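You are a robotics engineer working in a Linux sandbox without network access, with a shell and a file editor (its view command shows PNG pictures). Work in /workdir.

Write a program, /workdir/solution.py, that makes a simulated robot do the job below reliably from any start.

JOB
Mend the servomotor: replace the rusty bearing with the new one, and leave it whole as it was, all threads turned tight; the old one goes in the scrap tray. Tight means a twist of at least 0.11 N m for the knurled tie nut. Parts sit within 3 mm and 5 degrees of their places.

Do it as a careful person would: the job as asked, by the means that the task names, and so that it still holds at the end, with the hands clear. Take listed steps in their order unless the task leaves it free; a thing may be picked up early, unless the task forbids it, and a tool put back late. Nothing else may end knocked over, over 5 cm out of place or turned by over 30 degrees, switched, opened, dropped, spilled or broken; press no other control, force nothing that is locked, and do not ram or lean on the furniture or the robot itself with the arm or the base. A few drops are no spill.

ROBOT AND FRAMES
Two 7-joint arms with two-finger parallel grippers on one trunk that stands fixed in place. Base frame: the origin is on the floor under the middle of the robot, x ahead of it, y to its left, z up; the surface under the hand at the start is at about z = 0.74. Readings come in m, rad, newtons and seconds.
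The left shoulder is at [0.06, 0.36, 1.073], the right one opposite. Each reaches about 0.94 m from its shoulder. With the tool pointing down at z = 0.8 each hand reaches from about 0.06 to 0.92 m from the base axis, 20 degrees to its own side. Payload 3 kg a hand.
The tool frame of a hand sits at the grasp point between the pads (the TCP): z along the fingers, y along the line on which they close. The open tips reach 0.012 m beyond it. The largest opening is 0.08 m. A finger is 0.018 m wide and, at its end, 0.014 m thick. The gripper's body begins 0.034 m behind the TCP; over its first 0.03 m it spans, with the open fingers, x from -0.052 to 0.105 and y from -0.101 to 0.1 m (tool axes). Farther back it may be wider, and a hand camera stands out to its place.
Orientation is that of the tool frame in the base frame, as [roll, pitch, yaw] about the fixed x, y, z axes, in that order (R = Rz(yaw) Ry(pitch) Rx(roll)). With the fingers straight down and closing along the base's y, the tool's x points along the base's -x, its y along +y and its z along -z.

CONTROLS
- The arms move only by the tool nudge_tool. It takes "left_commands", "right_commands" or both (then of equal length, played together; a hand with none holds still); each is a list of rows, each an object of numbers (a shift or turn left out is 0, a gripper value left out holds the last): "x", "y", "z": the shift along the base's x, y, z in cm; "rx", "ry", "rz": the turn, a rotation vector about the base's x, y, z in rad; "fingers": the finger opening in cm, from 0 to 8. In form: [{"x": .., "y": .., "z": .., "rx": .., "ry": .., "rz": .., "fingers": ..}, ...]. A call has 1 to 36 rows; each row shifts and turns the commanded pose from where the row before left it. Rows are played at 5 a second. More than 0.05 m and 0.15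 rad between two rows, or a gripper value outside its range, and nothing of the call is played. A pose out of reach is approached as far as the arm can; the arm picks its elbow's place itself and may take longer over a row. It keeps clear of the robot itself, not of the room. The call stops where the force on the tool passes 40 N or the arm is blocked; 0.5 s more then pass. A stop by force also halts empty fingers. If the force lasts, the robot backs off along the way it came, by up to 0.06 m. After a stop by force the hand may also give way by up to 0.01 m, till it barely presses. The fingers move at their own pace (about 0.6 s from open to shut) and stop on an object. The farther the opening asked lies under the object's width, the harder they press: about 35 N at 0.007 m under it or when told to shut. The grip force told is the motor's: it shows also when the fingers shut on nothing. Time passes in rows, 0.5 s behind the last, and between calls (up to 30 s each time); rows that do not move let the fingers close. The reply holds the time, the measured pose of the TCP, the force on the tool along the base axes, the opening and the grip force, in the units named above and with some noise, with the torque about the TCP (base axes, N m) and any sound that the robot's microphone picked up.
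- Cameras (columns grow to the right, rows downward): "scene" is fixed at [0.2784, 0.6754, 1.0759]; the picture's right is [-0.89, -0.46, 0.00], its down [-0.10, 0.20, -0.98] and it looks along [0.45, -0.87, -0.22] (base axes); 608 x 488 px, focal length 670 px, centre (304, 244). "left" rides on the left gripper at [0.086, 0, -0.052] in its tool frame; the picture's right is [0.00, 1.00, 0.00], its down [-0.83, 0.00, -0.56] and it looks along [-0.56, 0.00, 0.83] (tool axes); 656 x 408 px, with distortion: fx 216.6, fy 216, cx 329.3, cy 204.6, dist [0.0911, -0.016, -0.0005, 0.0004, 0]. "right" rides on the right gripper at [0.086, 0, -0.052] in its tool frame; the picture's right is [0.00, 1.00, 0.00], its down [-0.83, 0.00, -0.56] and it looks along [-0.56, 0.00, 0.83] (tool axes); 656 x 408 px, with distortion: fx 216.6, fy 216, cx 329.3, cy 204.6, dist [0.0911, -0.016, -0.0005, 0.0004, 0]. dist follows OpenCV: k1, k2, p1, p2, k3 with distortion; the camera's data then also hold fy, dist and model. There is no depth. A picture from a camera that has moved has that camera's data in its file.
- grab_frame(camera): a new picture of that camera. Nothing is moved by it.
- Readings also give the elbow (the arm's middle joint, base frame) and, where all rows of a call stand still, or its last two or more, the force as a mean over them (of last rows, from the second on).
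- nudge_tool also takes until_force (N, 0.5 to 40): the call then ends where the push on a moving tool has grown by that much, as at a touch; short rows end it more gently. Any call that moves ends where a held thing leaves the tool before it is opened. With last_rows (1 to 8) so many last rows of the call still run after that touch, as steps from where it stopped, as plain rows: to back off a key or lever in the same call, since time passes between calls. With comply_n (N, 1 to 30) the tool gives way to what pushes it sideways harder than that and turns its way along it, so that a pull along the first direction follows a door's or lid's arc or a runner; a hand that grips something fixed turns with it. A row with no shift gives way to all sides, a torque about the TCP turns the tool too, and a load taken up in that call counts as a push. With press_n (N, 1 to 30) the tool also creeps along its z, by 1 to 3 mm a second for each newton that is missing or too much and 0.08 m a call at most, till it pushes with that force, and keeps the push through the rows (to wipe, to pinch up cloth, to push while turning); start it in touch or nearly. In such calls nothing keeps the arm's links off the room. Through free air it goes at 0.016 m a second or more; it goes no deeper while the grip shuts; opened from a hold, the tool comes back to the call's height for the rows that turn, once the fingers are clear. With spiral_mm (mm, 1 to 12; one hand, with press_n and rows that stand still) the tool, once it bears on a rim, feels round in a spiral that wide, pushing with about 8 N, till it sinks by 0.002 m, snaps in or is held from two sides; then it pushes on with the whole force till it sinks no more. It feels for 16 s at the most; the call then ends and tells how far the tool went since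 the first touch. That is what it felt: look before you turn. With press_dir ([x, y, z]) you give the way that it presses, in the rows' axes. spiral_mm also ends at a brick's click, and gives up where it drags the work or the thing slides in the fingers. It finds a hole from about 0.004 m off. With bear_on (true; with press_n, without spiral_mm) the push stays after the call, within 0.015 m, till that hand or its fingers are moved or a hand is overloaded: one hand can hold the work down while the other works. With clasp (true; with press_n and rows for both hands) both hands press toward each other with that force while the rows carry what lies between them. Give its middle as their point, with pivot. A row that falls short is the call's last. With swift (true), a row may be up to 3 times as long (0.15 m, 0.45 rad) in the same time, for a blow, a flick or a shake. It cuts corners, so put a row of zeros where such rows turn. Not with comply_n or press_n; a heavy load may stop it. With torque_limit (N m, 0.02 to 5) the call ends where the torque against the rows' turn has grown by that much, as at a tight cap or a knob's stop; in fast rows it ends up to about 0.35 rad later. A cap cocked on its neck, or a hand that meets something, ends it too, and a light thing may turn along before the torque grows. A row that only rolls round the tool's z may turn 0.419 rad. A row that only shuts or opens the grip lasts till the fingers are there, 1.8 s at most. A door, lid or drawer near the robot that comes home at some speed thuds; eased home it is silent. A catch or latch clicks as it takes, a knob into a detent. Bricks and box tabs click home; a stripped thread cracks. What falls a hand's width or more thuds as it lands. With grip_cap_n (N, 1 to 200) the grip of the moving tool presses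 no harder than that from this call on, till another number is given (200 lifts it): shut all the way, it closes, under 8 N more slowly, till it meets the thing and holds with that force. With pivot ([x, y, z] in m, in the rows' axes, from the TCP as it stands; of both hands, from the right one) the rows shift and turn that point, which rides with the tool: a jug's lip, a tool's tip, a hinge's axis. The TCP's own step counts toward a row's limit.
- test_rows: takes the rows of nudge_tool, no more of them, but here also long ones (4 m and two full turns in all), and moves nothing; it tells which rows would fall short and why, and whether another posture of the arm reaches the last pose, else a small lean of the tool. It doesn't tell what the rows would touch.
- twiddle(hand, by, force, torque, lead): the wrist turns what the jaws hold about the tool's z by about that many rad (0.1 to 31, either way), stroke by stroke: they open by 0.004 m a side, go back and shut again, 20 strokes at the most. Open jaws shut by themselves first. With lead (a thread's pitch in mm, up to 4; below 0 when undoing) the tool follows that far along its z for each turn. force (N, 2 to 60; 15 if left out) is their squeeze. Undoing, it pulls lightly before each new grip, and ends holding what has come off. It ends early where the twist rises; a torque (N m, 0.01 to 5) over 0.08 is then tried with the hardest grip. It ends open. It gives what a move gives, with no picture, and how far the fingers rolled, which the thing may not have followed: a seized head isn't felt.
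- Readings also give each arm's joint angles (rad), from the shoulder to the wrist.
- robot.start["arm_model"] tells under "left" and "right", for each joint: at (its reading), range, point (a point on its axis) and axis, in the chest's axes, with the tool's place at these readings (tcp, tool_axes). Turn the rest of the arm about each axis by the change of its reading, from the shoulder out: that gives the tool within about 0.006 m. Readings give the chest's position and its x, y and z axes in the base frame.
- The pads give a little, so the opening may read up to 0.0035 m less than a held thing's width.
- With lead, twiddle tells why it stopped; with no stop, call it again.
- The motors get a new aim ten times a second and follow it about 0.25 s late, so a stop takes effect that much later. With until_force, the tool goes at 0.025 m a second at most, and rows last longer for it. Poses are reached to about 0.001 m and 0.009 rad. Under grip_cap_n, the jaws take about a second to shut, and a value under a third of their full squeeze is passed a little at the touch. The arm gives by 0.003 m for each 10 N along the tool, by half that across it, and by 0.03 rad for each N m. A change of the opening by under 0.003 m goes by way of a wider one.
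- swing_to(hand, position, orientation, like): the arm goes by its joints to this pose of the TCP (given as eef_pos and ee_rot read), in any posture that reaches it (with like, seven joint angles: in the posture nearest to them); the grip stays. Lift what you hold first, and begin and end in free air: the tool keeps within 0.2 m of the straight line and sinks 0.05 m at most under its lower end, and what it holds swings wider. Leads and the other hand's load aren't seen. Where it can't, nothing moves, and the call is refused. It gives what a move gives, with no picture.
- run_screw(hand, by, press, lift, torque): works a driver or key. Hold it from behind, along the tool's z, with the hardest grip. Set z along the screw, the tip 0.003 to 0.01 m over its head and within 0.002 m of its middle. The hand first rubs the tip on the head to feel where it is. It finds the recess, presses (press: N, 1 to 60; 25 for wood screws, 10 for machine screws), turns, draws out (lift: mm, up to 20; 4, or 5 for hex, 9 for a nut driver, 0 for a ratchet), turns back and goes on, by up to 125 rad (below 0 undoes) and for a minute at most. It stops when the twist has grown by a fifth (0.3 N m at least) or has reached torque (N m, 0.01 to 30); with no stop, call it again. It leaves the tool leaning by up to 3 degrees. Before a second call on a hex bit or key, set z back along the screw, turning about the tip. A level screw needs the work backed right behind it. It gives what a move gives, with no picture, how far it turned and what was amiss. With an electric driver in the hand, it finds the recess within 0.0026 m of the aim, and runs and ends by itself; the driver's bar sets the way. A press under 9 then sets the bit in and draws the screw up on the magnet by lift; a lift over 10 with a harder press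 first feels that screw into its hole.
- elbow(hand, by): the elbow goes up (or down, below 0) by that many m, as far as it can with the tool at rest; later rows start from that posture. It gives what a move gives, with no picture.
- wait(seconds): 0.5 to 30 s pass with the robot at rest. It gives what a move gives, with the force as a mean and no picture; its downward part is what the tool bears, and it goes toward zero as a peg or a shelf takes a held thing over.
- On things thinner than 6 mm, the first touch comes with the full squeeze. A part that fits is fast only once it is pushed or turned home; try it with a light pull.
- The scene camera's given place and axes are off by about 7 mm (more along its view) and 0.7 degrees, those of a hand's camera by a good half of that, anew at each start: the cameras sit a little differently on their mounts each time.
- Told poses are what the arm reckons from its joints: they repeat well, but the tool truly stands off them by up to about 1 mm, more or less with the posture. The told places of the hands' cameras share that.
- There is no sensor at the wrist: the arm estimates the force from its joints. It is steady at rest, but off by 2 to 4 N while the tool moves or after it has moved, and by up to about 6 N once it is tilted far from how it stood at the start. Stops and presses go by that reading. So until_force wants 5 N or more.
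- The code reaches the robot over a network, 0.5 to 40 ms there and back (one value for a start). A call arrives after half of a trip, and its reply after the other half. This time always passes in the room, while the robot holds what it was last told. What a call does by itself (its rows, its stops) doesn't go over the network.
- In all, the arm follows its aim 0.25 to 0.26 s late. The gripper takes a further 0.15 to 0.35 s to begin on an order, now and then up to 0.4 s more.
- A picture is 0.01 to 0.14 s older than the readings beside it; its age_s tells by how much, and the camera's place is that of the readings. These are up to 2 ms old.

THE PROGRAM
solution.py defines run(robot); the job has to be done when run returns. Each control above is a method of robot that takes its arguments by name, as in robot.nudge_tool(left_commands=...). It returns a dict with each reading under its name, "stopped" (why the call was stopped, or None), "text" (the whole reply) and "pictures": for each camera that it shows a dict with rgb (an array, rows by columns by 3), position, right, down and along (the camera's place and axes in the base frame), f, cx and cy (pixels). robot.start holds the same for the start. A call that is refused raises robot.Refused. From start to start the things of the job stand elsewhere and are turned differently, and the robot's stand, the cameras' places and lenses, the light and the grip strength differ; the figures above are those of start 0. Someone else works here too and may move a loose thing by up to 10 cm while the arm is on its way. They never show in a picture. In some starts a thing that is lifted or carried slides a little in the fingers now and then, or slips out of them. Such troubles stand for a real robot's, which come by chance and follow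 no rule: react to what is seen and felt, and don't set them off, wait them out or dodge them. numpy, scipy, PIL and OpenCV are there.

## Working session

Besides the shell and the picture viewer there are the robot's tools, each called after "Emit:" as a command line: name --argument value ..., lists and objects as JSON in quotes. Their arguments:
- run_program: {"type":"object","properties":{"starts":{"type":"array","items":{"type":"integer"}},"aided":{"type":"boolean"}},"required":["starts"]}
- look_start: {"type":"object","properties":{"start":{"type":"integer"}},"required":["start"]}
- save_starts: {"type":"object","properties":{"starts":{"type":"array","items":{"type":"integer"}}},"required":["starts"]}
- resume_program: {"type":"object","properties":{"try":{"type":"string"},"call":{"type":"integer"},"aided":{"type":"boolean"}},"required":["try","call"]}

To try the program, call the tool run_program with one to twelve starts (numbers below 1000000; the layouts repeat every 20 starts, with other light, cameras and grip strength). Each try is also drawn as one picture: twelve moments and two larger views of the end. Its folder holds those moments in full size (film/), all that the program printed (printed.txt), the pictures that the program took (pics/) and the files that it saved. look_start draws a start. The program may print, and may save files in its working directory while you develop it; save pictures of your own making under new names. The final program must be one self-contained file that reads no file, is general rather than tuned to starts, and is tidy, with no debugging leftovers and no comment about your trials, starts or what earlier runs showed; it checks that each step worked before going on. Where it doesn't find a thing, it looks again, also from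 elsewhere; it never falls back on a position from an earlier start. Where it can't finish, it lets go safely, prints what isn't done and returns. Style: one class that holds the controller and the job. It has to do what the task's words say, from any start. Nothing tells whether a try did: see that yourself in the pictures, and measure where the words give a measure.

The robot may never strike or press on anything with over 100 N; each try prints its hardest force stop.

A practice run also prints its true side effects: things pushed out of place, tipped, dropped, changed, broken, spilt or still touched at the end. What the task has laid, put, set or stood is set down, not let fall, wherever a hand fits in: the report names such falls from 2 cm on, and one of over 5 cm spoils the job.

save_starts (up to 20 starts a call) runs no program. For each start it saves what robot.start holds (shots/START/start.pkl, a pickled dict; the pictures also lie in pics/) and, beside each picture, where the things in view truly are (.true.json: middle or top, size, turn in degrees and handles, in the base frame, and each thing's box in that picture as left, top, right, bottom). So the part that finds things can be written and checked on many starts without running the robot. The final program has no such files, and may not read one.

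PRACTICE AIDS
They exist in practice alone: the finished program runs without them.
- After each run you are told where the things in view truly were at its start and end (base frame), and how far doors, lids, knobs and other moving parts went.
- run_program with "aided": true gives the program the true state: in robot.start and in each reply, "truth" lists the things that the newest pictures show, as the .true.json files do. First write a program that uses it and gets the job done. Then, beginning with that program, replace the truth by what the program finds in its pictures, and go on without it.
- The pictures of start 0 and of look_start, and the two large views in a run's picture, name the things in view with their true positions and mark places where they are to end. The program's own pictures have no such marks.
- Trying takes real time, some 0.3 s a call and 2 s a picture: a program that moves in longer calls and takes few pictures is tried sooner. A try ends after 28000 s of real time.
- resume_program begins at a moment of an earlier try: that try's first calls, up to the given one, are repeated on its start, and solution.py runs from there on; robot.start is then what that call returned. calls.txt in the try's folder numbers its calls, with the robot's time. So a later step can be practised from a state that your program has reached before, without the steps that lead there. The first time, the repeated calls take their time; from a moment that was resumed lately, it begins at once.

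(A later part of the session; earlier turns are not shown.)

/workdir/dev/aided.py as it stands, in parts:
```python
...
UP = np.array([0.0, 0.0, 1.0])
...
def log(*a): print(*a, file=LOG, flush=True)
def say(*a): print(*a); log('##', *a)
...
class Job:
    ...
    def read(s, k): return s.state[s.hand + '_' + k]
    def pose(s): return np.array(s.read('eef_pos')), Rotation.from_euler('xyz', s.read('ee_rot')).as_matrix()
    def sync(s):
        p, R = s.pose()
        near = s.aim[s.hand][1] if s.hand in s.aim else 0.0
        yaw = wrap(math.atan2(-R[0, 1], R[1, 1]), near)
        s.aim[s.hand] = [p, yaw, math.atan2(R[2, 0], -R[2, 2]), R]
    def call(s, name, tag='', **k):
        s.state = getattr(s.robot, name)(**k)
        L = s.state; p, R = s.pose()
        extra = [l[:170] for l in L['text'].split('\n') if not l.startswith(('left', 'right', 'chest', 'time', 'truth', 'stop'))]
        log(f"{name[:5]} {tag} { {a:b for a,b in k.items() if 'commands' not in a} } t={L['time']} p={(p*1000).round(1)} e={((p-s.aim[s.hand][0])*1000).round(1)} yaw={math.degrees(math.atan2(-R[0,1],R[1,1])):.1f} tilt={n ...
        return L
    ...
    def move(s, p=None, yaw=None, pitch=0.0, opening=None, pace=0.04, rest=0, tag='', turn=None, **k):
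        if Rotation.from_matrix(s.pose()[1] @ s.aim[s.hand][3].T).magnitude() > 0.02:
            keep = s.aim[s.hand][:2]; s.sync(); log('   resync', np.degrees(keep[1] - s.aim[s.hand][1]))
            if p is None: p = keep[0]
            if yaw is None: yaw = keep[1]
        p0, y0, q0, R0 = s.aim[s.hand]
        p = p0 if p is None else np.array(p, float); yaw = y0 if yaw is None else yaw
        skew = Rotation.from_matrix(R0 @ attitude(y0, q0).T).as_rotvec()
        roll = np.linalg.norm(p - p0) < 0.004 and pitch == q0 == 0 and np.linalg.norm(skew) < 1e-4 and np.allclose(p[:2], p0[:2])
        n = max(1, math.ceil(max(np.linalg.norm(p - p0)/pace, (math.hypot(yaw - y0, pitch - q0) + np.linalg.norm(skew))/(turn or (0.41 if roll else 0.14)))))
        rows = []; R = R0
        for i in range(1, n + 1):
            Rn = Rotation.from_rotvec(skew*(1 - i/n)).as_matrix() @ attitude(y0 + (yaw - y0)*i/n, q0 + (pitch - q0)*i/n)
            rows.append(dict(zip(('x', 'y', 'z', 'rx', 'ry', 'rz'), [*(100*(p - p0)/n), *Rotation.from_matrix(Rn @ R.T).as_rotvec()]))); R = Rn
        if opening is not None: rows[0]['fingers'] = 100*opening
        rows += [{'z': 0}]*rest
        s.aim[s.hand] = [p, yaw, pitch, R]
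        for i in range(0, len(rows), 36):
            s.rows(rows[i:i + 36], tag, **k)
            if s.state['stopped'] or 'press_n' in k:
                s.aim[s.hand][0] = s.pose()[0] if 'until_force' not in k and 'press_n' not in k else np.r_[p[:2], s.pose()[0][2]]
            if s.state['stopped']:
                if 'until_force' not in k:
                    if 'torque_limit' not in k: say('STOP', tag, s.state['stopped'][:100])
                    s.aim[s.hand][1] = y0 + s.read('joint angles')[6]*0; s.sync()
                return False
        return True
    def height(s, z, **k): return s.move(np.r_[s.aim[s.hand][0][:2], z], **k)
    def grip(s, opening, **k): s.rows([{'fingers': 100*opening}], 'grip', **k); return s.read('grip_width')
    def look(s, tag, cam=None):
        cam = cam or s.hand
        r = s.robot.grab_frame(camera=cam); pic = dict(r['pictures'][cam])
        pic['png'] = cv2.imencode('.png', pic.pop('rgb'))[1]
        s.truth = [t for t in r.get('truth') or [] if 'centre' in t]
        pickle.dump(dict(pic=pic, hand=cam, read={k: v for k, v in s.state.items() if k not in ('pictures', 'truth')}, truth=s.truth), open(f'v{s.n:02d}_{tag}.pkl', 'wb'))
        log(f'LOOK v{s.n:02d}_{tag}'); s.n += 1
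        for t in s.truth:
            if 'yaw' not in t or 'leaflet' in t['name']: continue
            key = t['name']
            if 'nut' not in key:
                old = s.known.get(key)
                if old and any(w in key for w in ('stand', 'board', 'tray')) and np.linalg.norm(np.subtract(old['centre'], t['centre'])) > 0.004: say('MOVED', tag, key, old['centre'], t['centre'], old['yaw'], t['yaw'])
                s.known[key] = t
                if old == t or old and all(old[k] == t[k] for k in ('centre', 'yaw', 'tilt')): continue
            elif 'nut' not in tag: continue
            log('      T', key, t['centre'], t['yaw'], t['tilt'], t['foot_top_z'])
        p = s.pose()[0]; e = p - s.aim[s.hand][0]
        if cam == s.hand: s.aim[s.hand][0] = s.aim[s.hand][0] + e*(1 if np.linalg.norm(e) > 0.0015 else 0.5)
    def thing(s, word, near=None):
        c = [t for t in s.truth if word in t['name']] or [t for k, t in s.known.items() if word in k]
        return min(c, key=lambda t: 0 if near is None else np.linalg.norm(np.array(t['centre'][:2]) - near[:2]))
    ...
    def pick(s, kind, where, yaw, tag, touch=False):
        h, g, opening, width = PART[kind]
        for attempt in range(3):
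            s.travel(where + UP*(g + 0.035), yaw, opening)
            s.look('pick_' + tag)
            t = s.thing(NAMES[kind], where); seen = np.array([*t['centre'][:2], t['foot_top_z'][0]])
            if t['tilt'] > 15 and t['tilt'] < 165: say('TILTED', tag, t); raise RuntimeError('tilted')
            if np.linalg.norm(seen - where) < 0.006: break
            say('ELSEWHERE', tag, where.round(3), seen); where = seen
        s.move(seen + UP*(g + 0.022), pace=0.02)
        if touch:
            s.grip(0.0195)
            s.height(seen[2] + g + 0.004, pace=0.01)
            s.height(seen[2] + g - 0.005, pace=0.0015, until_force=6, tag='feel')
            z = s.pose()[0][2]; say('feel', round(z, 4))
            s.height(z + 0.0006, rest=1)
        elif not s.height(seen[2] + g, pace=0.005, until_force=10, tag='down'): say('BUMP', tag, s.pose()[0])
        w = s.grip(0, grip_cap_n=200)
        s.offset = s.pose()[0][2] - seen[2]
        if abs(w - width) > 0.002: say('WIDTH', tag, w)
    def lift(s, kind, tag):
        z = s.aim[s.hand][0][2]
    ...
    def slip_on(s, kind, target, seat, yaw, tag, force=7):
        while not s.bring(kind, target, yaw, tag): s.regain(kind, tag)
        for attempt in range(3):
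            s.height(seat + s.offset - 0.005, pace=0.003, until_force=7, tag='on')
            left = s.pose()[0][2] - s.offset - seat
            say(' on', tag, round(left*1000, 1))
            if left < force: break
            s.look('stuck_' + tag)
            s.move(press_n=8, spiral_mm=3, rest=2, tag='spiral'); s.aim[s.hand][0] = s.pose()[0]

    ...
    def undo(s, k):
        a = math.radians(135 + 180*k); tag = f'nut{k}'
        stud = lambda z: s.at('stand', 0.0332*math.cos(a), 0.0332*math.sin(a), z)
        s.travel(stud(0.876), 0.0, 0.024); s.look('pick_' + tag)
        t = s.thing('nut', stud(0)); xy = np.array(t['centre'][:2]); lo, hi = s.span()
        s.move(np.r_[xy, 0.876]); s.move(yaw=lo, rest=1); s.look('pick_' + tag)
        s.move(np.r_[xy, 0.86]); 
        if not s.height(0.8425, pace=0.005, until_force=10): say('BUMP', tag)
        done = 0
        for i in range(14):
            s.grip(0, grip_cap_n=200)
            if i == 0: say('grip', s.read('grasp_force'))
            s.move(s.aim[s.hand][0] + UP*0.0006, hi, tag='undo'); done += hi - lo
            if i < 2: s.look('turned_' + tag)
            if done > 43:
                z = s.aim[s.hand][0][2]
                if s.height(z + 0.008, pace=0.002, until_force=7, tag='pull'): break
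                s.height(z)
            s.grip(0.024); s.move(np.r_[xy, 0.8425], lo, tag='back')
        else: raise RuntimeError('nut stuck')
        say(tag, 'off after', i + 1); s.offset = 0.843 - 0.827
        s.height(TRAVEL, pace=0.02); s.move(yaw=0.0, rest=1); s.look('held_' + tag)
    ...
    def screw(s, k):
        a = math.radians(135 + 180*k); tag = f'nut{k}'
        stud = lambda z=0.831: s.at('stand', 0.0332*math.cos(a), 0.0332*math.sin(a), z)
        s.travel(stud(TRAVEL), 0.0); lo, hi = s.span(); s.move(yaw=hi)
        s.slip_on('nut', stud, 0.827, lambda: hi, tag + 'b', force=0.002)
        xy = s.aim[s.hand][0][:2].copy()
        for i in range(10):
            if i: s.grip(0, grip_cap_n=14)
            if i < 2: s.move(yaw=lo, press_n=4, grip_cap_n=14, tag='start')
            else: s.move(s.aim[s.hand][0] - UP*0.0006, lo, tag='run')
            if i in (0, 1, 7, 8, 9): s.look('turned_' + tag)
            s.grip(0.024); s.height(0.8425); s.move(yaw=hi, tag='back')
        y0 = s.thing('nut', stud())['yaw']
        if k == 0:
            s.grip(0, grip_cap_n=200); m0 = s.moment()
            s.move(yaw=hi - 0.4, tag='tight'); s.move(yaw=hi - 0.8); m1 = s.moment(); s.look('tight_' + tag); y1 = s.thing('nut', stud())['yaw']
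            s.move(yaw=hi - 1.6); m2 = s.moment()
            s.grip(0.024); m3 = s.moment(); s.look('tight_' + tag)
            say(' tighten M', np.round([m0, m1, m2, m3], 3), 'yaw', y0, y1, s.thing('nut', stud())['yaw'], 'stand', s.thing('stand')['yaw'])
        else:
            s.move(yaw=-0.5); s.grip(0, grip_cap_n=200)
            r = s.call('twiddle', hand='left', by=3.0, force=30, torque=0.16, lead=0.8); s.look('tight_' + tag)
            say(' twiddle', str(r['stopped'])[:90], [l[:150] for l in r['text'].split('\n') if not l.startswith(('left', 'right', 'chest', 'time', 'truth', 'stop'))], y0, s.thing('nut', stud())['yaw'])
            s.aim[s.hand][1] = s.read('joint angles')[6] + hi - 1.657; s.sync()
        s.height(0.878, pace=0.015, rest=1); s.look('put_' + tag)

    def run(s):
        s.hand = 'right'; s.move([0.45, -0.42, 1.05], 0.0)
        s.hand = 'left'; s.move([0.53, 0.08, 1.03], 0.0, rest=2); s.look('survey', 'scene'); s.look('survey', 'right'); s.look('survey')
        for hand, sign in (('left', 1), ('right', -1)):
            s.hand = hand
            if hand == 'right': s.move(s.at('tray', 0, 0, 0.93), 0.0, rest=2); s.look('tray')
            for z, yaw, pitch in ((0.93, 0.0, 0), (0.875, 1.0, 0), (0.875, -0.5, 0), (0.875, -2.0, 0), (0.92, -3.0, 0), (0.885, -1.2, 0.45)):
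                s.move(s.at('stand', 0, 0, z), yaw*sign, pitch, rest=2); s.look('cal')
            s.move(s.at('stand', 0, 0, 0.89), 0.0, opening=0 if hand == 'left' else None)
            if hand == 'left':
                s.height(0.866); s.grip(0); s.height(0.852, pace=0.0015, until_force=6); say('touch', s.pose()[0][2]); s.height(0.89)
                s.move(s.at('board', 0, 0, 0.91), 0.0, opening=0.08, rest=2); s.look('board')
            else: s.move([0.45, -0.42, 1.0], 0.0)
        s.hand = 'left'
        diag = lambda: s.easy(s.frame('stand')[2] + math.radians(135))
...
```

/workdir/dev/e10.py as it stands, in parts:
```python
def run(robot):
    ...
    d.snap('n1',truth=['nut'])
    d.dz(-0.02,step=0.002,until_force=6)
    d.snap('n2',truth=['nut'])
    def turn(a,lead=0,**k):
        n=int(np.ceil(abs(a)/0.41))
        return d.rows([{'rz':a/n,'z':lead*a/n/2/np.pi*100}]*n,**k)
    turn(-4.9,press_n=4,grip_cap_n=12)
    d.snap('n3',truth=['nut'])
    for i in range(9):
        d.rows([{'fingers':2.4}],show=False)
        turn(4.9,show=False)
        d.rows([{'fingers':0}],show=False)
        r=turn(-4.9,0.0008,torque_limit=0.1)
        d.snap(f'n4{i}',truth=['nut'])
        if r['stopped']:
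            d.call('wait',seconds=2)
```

Emit:
run_program --starts '[8,3]' --aided true

```text
start 8: the program ran to its end; ended at 511 s after 293 calls; force stops 0; side effects: none; picture: runs/016_start8/film.png
truly, at the start (base frame, m): motor service stand middle [0.672, -0.086, 0.785], turned -105.0 degrees; new bearing middle [0.606, 0.132, 0.758], turned -78.0 degrees; motor front cap middle [0.672, -0.086, 0.813], turned -105.0 degrees; knurled tie nut middle [0.701, -0.069, 0.831], turned -105.0 degrees; knurled tie nut middle [0.643, -0.103, 0.831], turned -105.0 degrees; belt pulley middle [0.672, -0.086, 0.837], turned -105.0 degrees; scrap tray top [0.667, -0.307, 0.744], turned -96.0 degrees; motor parts board middle [0.65, 0.213, 0.75], turned -78.0 degrees; blue shop towel middle [0.618, 0.482, 0.756], its own corners [[0.639, 0.47, 0.741], [0.676, 0.535, 0.756], [0.671, 0.525, 0.763], [0.545, 0.396, 0.741]], 27% lying open; scrap tray middle [0.667, -0.307, 0.752], turned -96.0 degrees; servomotor leaflet middle [0.926, -0.007, 0.873], turned -94.0 degrees; yellow duster middle [0.888, 0.493, 0.754], its own corners [[0.79, 0.425, 0.754], [0.796, 0.495, 0.745], [0.997, 0.529, 0.741], [0.9, 0.428, 0.742]], 34% lying open
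truly, at the end (base frame, m): motor service stand middle [0.672, -0.085, 0.785], turned -105.0 degrees; motor rotor middle [0.672, -0.085, 0.801], turned -105.0 degrees; new bearing middle [0.606, 0.132, 0.758], turned -78.0 degrees; motor front cap middle [0.672, -0.085, 0.813], turned -105.0 degrees; knurled tie nut middle [0.643, -0.102, 0.831], turned -120.0 degrees; belt pulley middle [0.628, 0.173, 0.758], turned -135.0 degrees; scrap tray top [0.667, -0.307, 0.744], turned -96.0 degrees; scrap tray middle [0.667, -0.307, 0.752], turned -96.0 degrees; servomotor leaflet middle [0.926, -0.007, 0.873], turned -94.0 degrees; motor parts board middle [0.65, 0.213, 0.75], turned -78.0 degrees
nut 0 -105.0
slow tighten ['4/5.4:-105.0', '7/7.0:-105.0', '10/9.0:-106.0', '14/13.1:-107.0']
fast tighten ['4/4.9:-109.0', '7/7.2:-111.0', '10/8.5:-112.0', '14/13.9:-112.0']
limit at 14 ['14/13.6:-113.0', '14/13.8:-113.0', '14/14.2:-114.0', '14/13.5:-114.0']
slow tighten ['18/16.5:-114.0', '22/23.3:-115.0', '200/23.3:-116.0', '200/22.7:-117.0']
limit at full ['200/23.1:-118.0', '200/23.0:-118.0', '200/23.3:-119.0', '200/22.8:-120.0']
fast tighten ['200/23.2:-120.0', '200/23.4:-121.0']
slow undo ['7/6.6:-120.0', '10/8.0:-120.0', '14/13.5:-120.0', '18/17.0:-119.0', '22/23.0:-119.0', '200/22.8:-118.0']
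nut 1 -104.0
slow undo ['4/4.1:-104.0', '6/6.4:-104.0', '8/6.9:-104.0', '10/9.2:-81.0', '12/11.0:-59.0', '14/13.7:-36.0', '18/17.5:-13.0', '200/22.9:10.0', '200/22.7:33.0']
tw 0.05 the twist at the wrist rose to the torque asked for ['fingers rolled: 2.094', 'strokes: 5'] -94.0
tw 0.09 the twist at the wrist rose to the torque asked for ['fingers rolled: 0.279', 'strokes: 2'] -107.0
tw 0.11 the twist at the wrist rose to the torque asked for ['fingers rolled: 0.506', 'strokes: 2'] -108.0
tw 0.13 the twist at the wrist rose to the torque asked for ['fingers rolled: 1.117', 'strokes: 2'] -114.0
tw 0.16 None ['fingers rolled: 2.496', 'strokes: 4'] -116.0
tw 0.2 None ['fingers rolled: 2.496', 'strokes: 2'] -117.0
tw 0.25 None ['fingers rolled: 2.496', 'strokes: 2'] -118.0
tw 0.3 None ['fingers rolled: 2.496', 'strokes: 2'] -119.0
tw 0.4 None ['fingers rolled: 2.496', 'strokes: 2'] -120.0

start 3: the program ran to its end; ended at 504 s after 293 calls; force stops 0; side effects: none; picture: runs/016_start3/film.png
truly, at the start (base frame, m): motor service stand middle [0.528, -0.06, 0.785], turned -71.0 degrees; new bearing middle [0.548, 0.21, 0.758], turned -100.0 degrees; motor front cap middle [0.528, -0.06, 0.813], turned -71.0 degrees; knurled tie nut middle [0.543, -0.03, 0.831], turned -71.0 degrees; knurled tie nut middle [0.514, -0.09, 0.831], turned -71.0 degrees; belt pulley middle [0.528, -0.06, 0.837], turned -71.0 degrees; scrap tray top [0.596, -0.253, 0.744], turned -127.0 degrees; motor parts board middle [0.62, 0.268, 0.75], turned -100.0 degrees; scrap tray middle [0.596, -0.253, 0.752], turned -127.0 degrees; servomotor leaflet middle [0.884, 0.036, 0.873], turned -87.0 degrees
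truly, at the end (base frame, m): motor service stand middle [0.528, -0.06, 0.785], turned -71.0 degrees; motor rotor middle [0.528, -0.059, 0.801], turned -71.0 degrees; new bearing middle [0.548, 0.21, 0.758], turned -100.0 degrees; motor front cap middle [0.528, -0.06, 0.813], turned -71.0 degrees; knurled tie nut middle [0.543, -0.03, 0.831], turned -83.0 degrees; knurled tie nut middle [0.514, -0.09, 0.831], turned -89.0 degrees; belt pulley middle [0.585, 0.238, 0.758], turned 45.0 degrees; scrap tray top [0.596, -0.253, 0.744], turned -127.0 degrees; scrap tray middle [0.596, -0.253, 0.752], turned -127.0 degrees; servomotor leaflet middle [0.884, 0.036, 0.873], turned -87.0 degrees; motor parts board middle [0.62, 0.268, 0.75], turned -100.0 degrees
nut 0 -71.0
slow tighten ['4/6.5:-71.0', '7/8.5:-71.0', '10/11.3:-73.0', '14/11.6:-73.0']
fast tighten ['4/5.1:-77.0', '7/7.7:-79.0', '10/11.3:-83.0', '14/12.2:-84.0']
limit at 14 ['14/11.9:-84.0[stop -0.23 M0.09]', '14/11.7:-84.0[stop -0.08 M0.08]', '14/11.3:-85.0', '14/10.9:-85.0']
slow tighten ['18/14.4:-86.0', '22/19.8:-86.0', '200/39.9:-95.0', '200/40.3:-96.0']
limit at full ['200/39.8:-97.0[stop -0.20 M-0.09]', '200/40.3:-97.0[stop -0.21 M0.06]', '200/39.7:-98.0', '200/39.9:-100.0']
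fast tighten ['200/40.1:-101.0', '200/40.8:-102.0']
slow undo ['7/9.8:-101.0', '10/11.2:-101.0', '14/11.5:-101.0', '18/16.4:-101.0', '22/19.1:-100.0', '200/40.1:-83.0']
nut 1 -70.0
slow undo ['4/6.3:-70.0', '6/7.6:-70.0', '8/11.1:-57.0', '10/11.1:-34.0', '12/11.0:-11.0', '14/11.5:11.0', '18/15.5:34.0', '200/40.0:57.0', '200/39.6:79.0']
tw 0.05 the twist at the wrist rose to the torque asked for ['fingers rolled: 2.094', 'strokes: 5'] -61.0
tw 0.09 the twist at the wrist rose to the torque asked for ['fingers rolled: 0.035', 'strokes: 2'] -71.0
tw 0.11 the twist at the wrist rose to the torque asked for ['fingers rolled: 0.227', 'strokes: 2'] -73.0
tw 0.13 None ['fingers rolled: 2.496', 'strokes: 2'] -83.0
tw 0.16 None ['fingers rolled: 2.496', 'strokes: 3'] -85.0
tw 0.2 None ['fingers rolled: 2.496', 'strokes: 2'] -86.0
tw 0.25 None ['fingers rolled: 2.496', 'strokes: 2'] -87.0
tw 0.3 None ['fingers rolled: 2.496', 'strokes: 2'] -88.0
tw 0.4 None ['fingers rolled: 2.496', 'strokes: 2'] -89.0
```

```bash
cd /workdir; grep -A3 -E 'LOOK v.._turned_nut' runs/015_start4/log.txt | grep -E 'LOOK|nut' | tail -32 | paste - - - | cut -c1-200; python - <<'E'
s=open('dev/aided.py').read()
s=s.replace("near = s.aim[s.hand][1] if s.hand in s.aim else 0.0","near = s.read('joint angles')[6]*(1 if s.hand == 'left' else -1)")
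s=s.replace("        p0, y0, q0, R0 = s.aim[s.hand]\n","""        if np.linalg.norm(s.pose()[0] - s.aim[s.hand][0]) > 0.002:
            log('   repos', ((s.pose()[0] - s.aim[s.hand][0])*1000).round(1))
            if p is None: p = s.aim[s.hand][0]
            s.aim[s.hand][0] = s.pose()[0]
        p0, y0, q0, R0 = s.aim[s.hand]
""")
s=s.replace(", (0.92, -3.0, 0), (0.885, -1.2, 0.45)):",", (0.92, -3.0, 0)):")
s=s.replace("            s.grip(0.024); s.move(np.r_[xy, 0.8425], lo, tag='back')","            s.grip(0.024); s.trim(); s.move(yaw=lo, tag='back'); s.trim(); s.move(np.r_[xy, 0.8425], tag='centre')")
s=s.replace("""        p = s.pose()[0]; e = p - s.aim[s.hand][0]
        if cam == s.hand: s.aim[s.hand][0] = s.aim[s.hand][0] + e*(1 if np.linalg.norm(e) > 0.0015 else 0.5)
""","""        if cam == s.hand: s.trim()
    def trim(s):
        e = s.pose()[0] - s.aim[s.hand][0]
        s.aim[s.hand][0] = s.aim[s.hand][0] + e*(1 if np.linalg.norm(e) > 0.0015 else 0.5)
""")
old=s[s.index("        for i in range(10):\n            if i: s.grip(0, grip"):s.index("        s.height(0.878, pace=0.015, rest=1); s.look('put_' + tag)")]
new='''        ys = []
        for i in range(9):
            if i: s.grip(0, grip_cap_n=14)
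            if i < 2: s.move(yaw=lo, press_n=4, grip_cap_n=14, tag='start')
            else: s.move(s.aim[s.hand][0] - UP*0.0006, lo, tag='run')
            if i in (1, 8): s.look('turned_' + tag)
            ys.append(min([t for t in s.state['truth'] if 'nut' in t['name']] or [dict(centre=[0, 0], yaw=0)], key=lambda t: np.linalg.norm(np.array(t['centre'][:2]) - xy))['yaw'])
            s.grip(0.024); s.trim(); s.move(yaw=hi if i < 8 else -0.5, tag='back'); s.trim(); s.move(np.r_[xy, 0.8425], tag='centre')
        s.grip(0, grip_cap_n=200)
        r = s.call('twiddle', hand='left', by=9.0, force=30, torque=0.12, lead=0.8); s.look('tight_' + tag); y0 = s.thing('nut', stud())['yaw']
        s.sync(); s.grip(0.024); s.move(np.r_[xy, 0.8425], 0.5); s.grip(0, grip_cap_n=30); s.move(yaw=-1.0, tag='tight'); s.grip(0.024, grip_cap_n=200); s.look('tight_' + tag)
        log('yaws', ys)
        say(' tight', 'rose' in str(r['stopped']), r.get('fingers rolled'), ys[-3:], y0, s.thing('nut', stud())['yaw'], s.thing('stand')['yaw'])
'''
s=s.replace(old,new)
s=s.replace("say(' on', tag, round(left*1000, 1))","(say if left > 0.001 else log)(' on', tag, round(left*1000, 1))")
s=s.replace("if i == 0: say('grip'","if i == 0 == k: say('grip'").replace("say(tag, 'off after', i + 1)","(say if i != 8 else log)(tag, 'off after', i + 1)")
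s=s.replace("        if abs(w - width) > 0.002: say('WIDTH', tag, w)","        if abs(w - width) > 0.002: say('WIDTH', tag, w)\n        if abs(w - width) > 0.004: raise RuntimeError('width')")
open('dev/aided.py','w').write(s)
E
cp dev/aided.py solution.py; python -c "import ast;ast.parse(open('solution.py').read())"
```

```text
LOOK v31_turned_nut1	      T knurled tie nut [0.674, 0.18, 0.758] 176.0 0 [0.749, 0.768]	      T knurled tie nut [0.575, -0.119, 0.833] 66.0 0 [0.823, 0.842]
LOOK v63_turned_nut0	      T knurled tie nut [0.642, -0.117, 0.836] -55.0 0 [0.826, 0.845]	      T knurled tie nut [0.729, 0.184, 0.758] 174.0 0 [0.749, 0.768]
LOOK v64_turned_nut0	      T knurled tie nut [0.642, -0.117, 0.835] 30.0 0 [0.826, 0.845]	      T knurled tie nut [0.729, 0.184, 0.758] 174.0 0 [0.749, 0.768]
LOOK v65_turned_nut0	      T knurled tie nut [0.642, -0.117, 0.831] -170.0 0 [0.822, 0.841]	      T knurled tie nut [0.729, 0.184, 0.758] 174.0 0 [0.749, 0.768]
LOOK v66_turned_nut0	      T knurled tie nut [0.642, -0.117, 0.831] -172.0 0 [0.822, 0.841]	      T knurled tie nut [0.729, 0.184, 0.758] 174.0 0 [0.749, 0.768]
LOOK v67_turned_nut0	      T knurled tie nut [0.642, -0.117, 0.831] -175.0 0 [0.822, 0.841]	      T knurled tie nut [0.729, 0.184, 0.758] 174.0 0 [0.749, 0.768]
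LOOK v74_turned_nut1	      T knurled tie nut [0.642, -0.117, 0.831] 179.0 0 [0.822, 0.841]	      T knurled tie nut [0.576, -0.119, 0.836] -59.0 0 [0.826, 0.845]
LOOK v75_turned_nut1	      T knurled tie nut [0.642, -0.117, 0.831] 179.0 0 [0.822, 0.841]	      T knurled tie nut [0.576, -0.119, 0.835] 28.0 0 [0.826, 0.845]
LOOK v76_turned_nut1	      T knurled tie nut [0.642, -0.117, 0.831] 179.0 0 [0.822, 0.841]	      T knurled tie nut [0.576, -0.119, 0.831] 179.0 0 [0.822, 0.841]
LOOK v77_turned_nut1	      T knurled tie nut [0.642, -0.117, 0.831] 179.0 0 [0.822, 0.841]	      T knurled tie nut [0.576, -0.118, 0.831] 171.0 0 [0.822, 0.841]
LOOK v78_turned_nut1	      T knurled tie nut [0.642, -0.117, 0.831] 179.0 0 [0.822, 0.841]	
```

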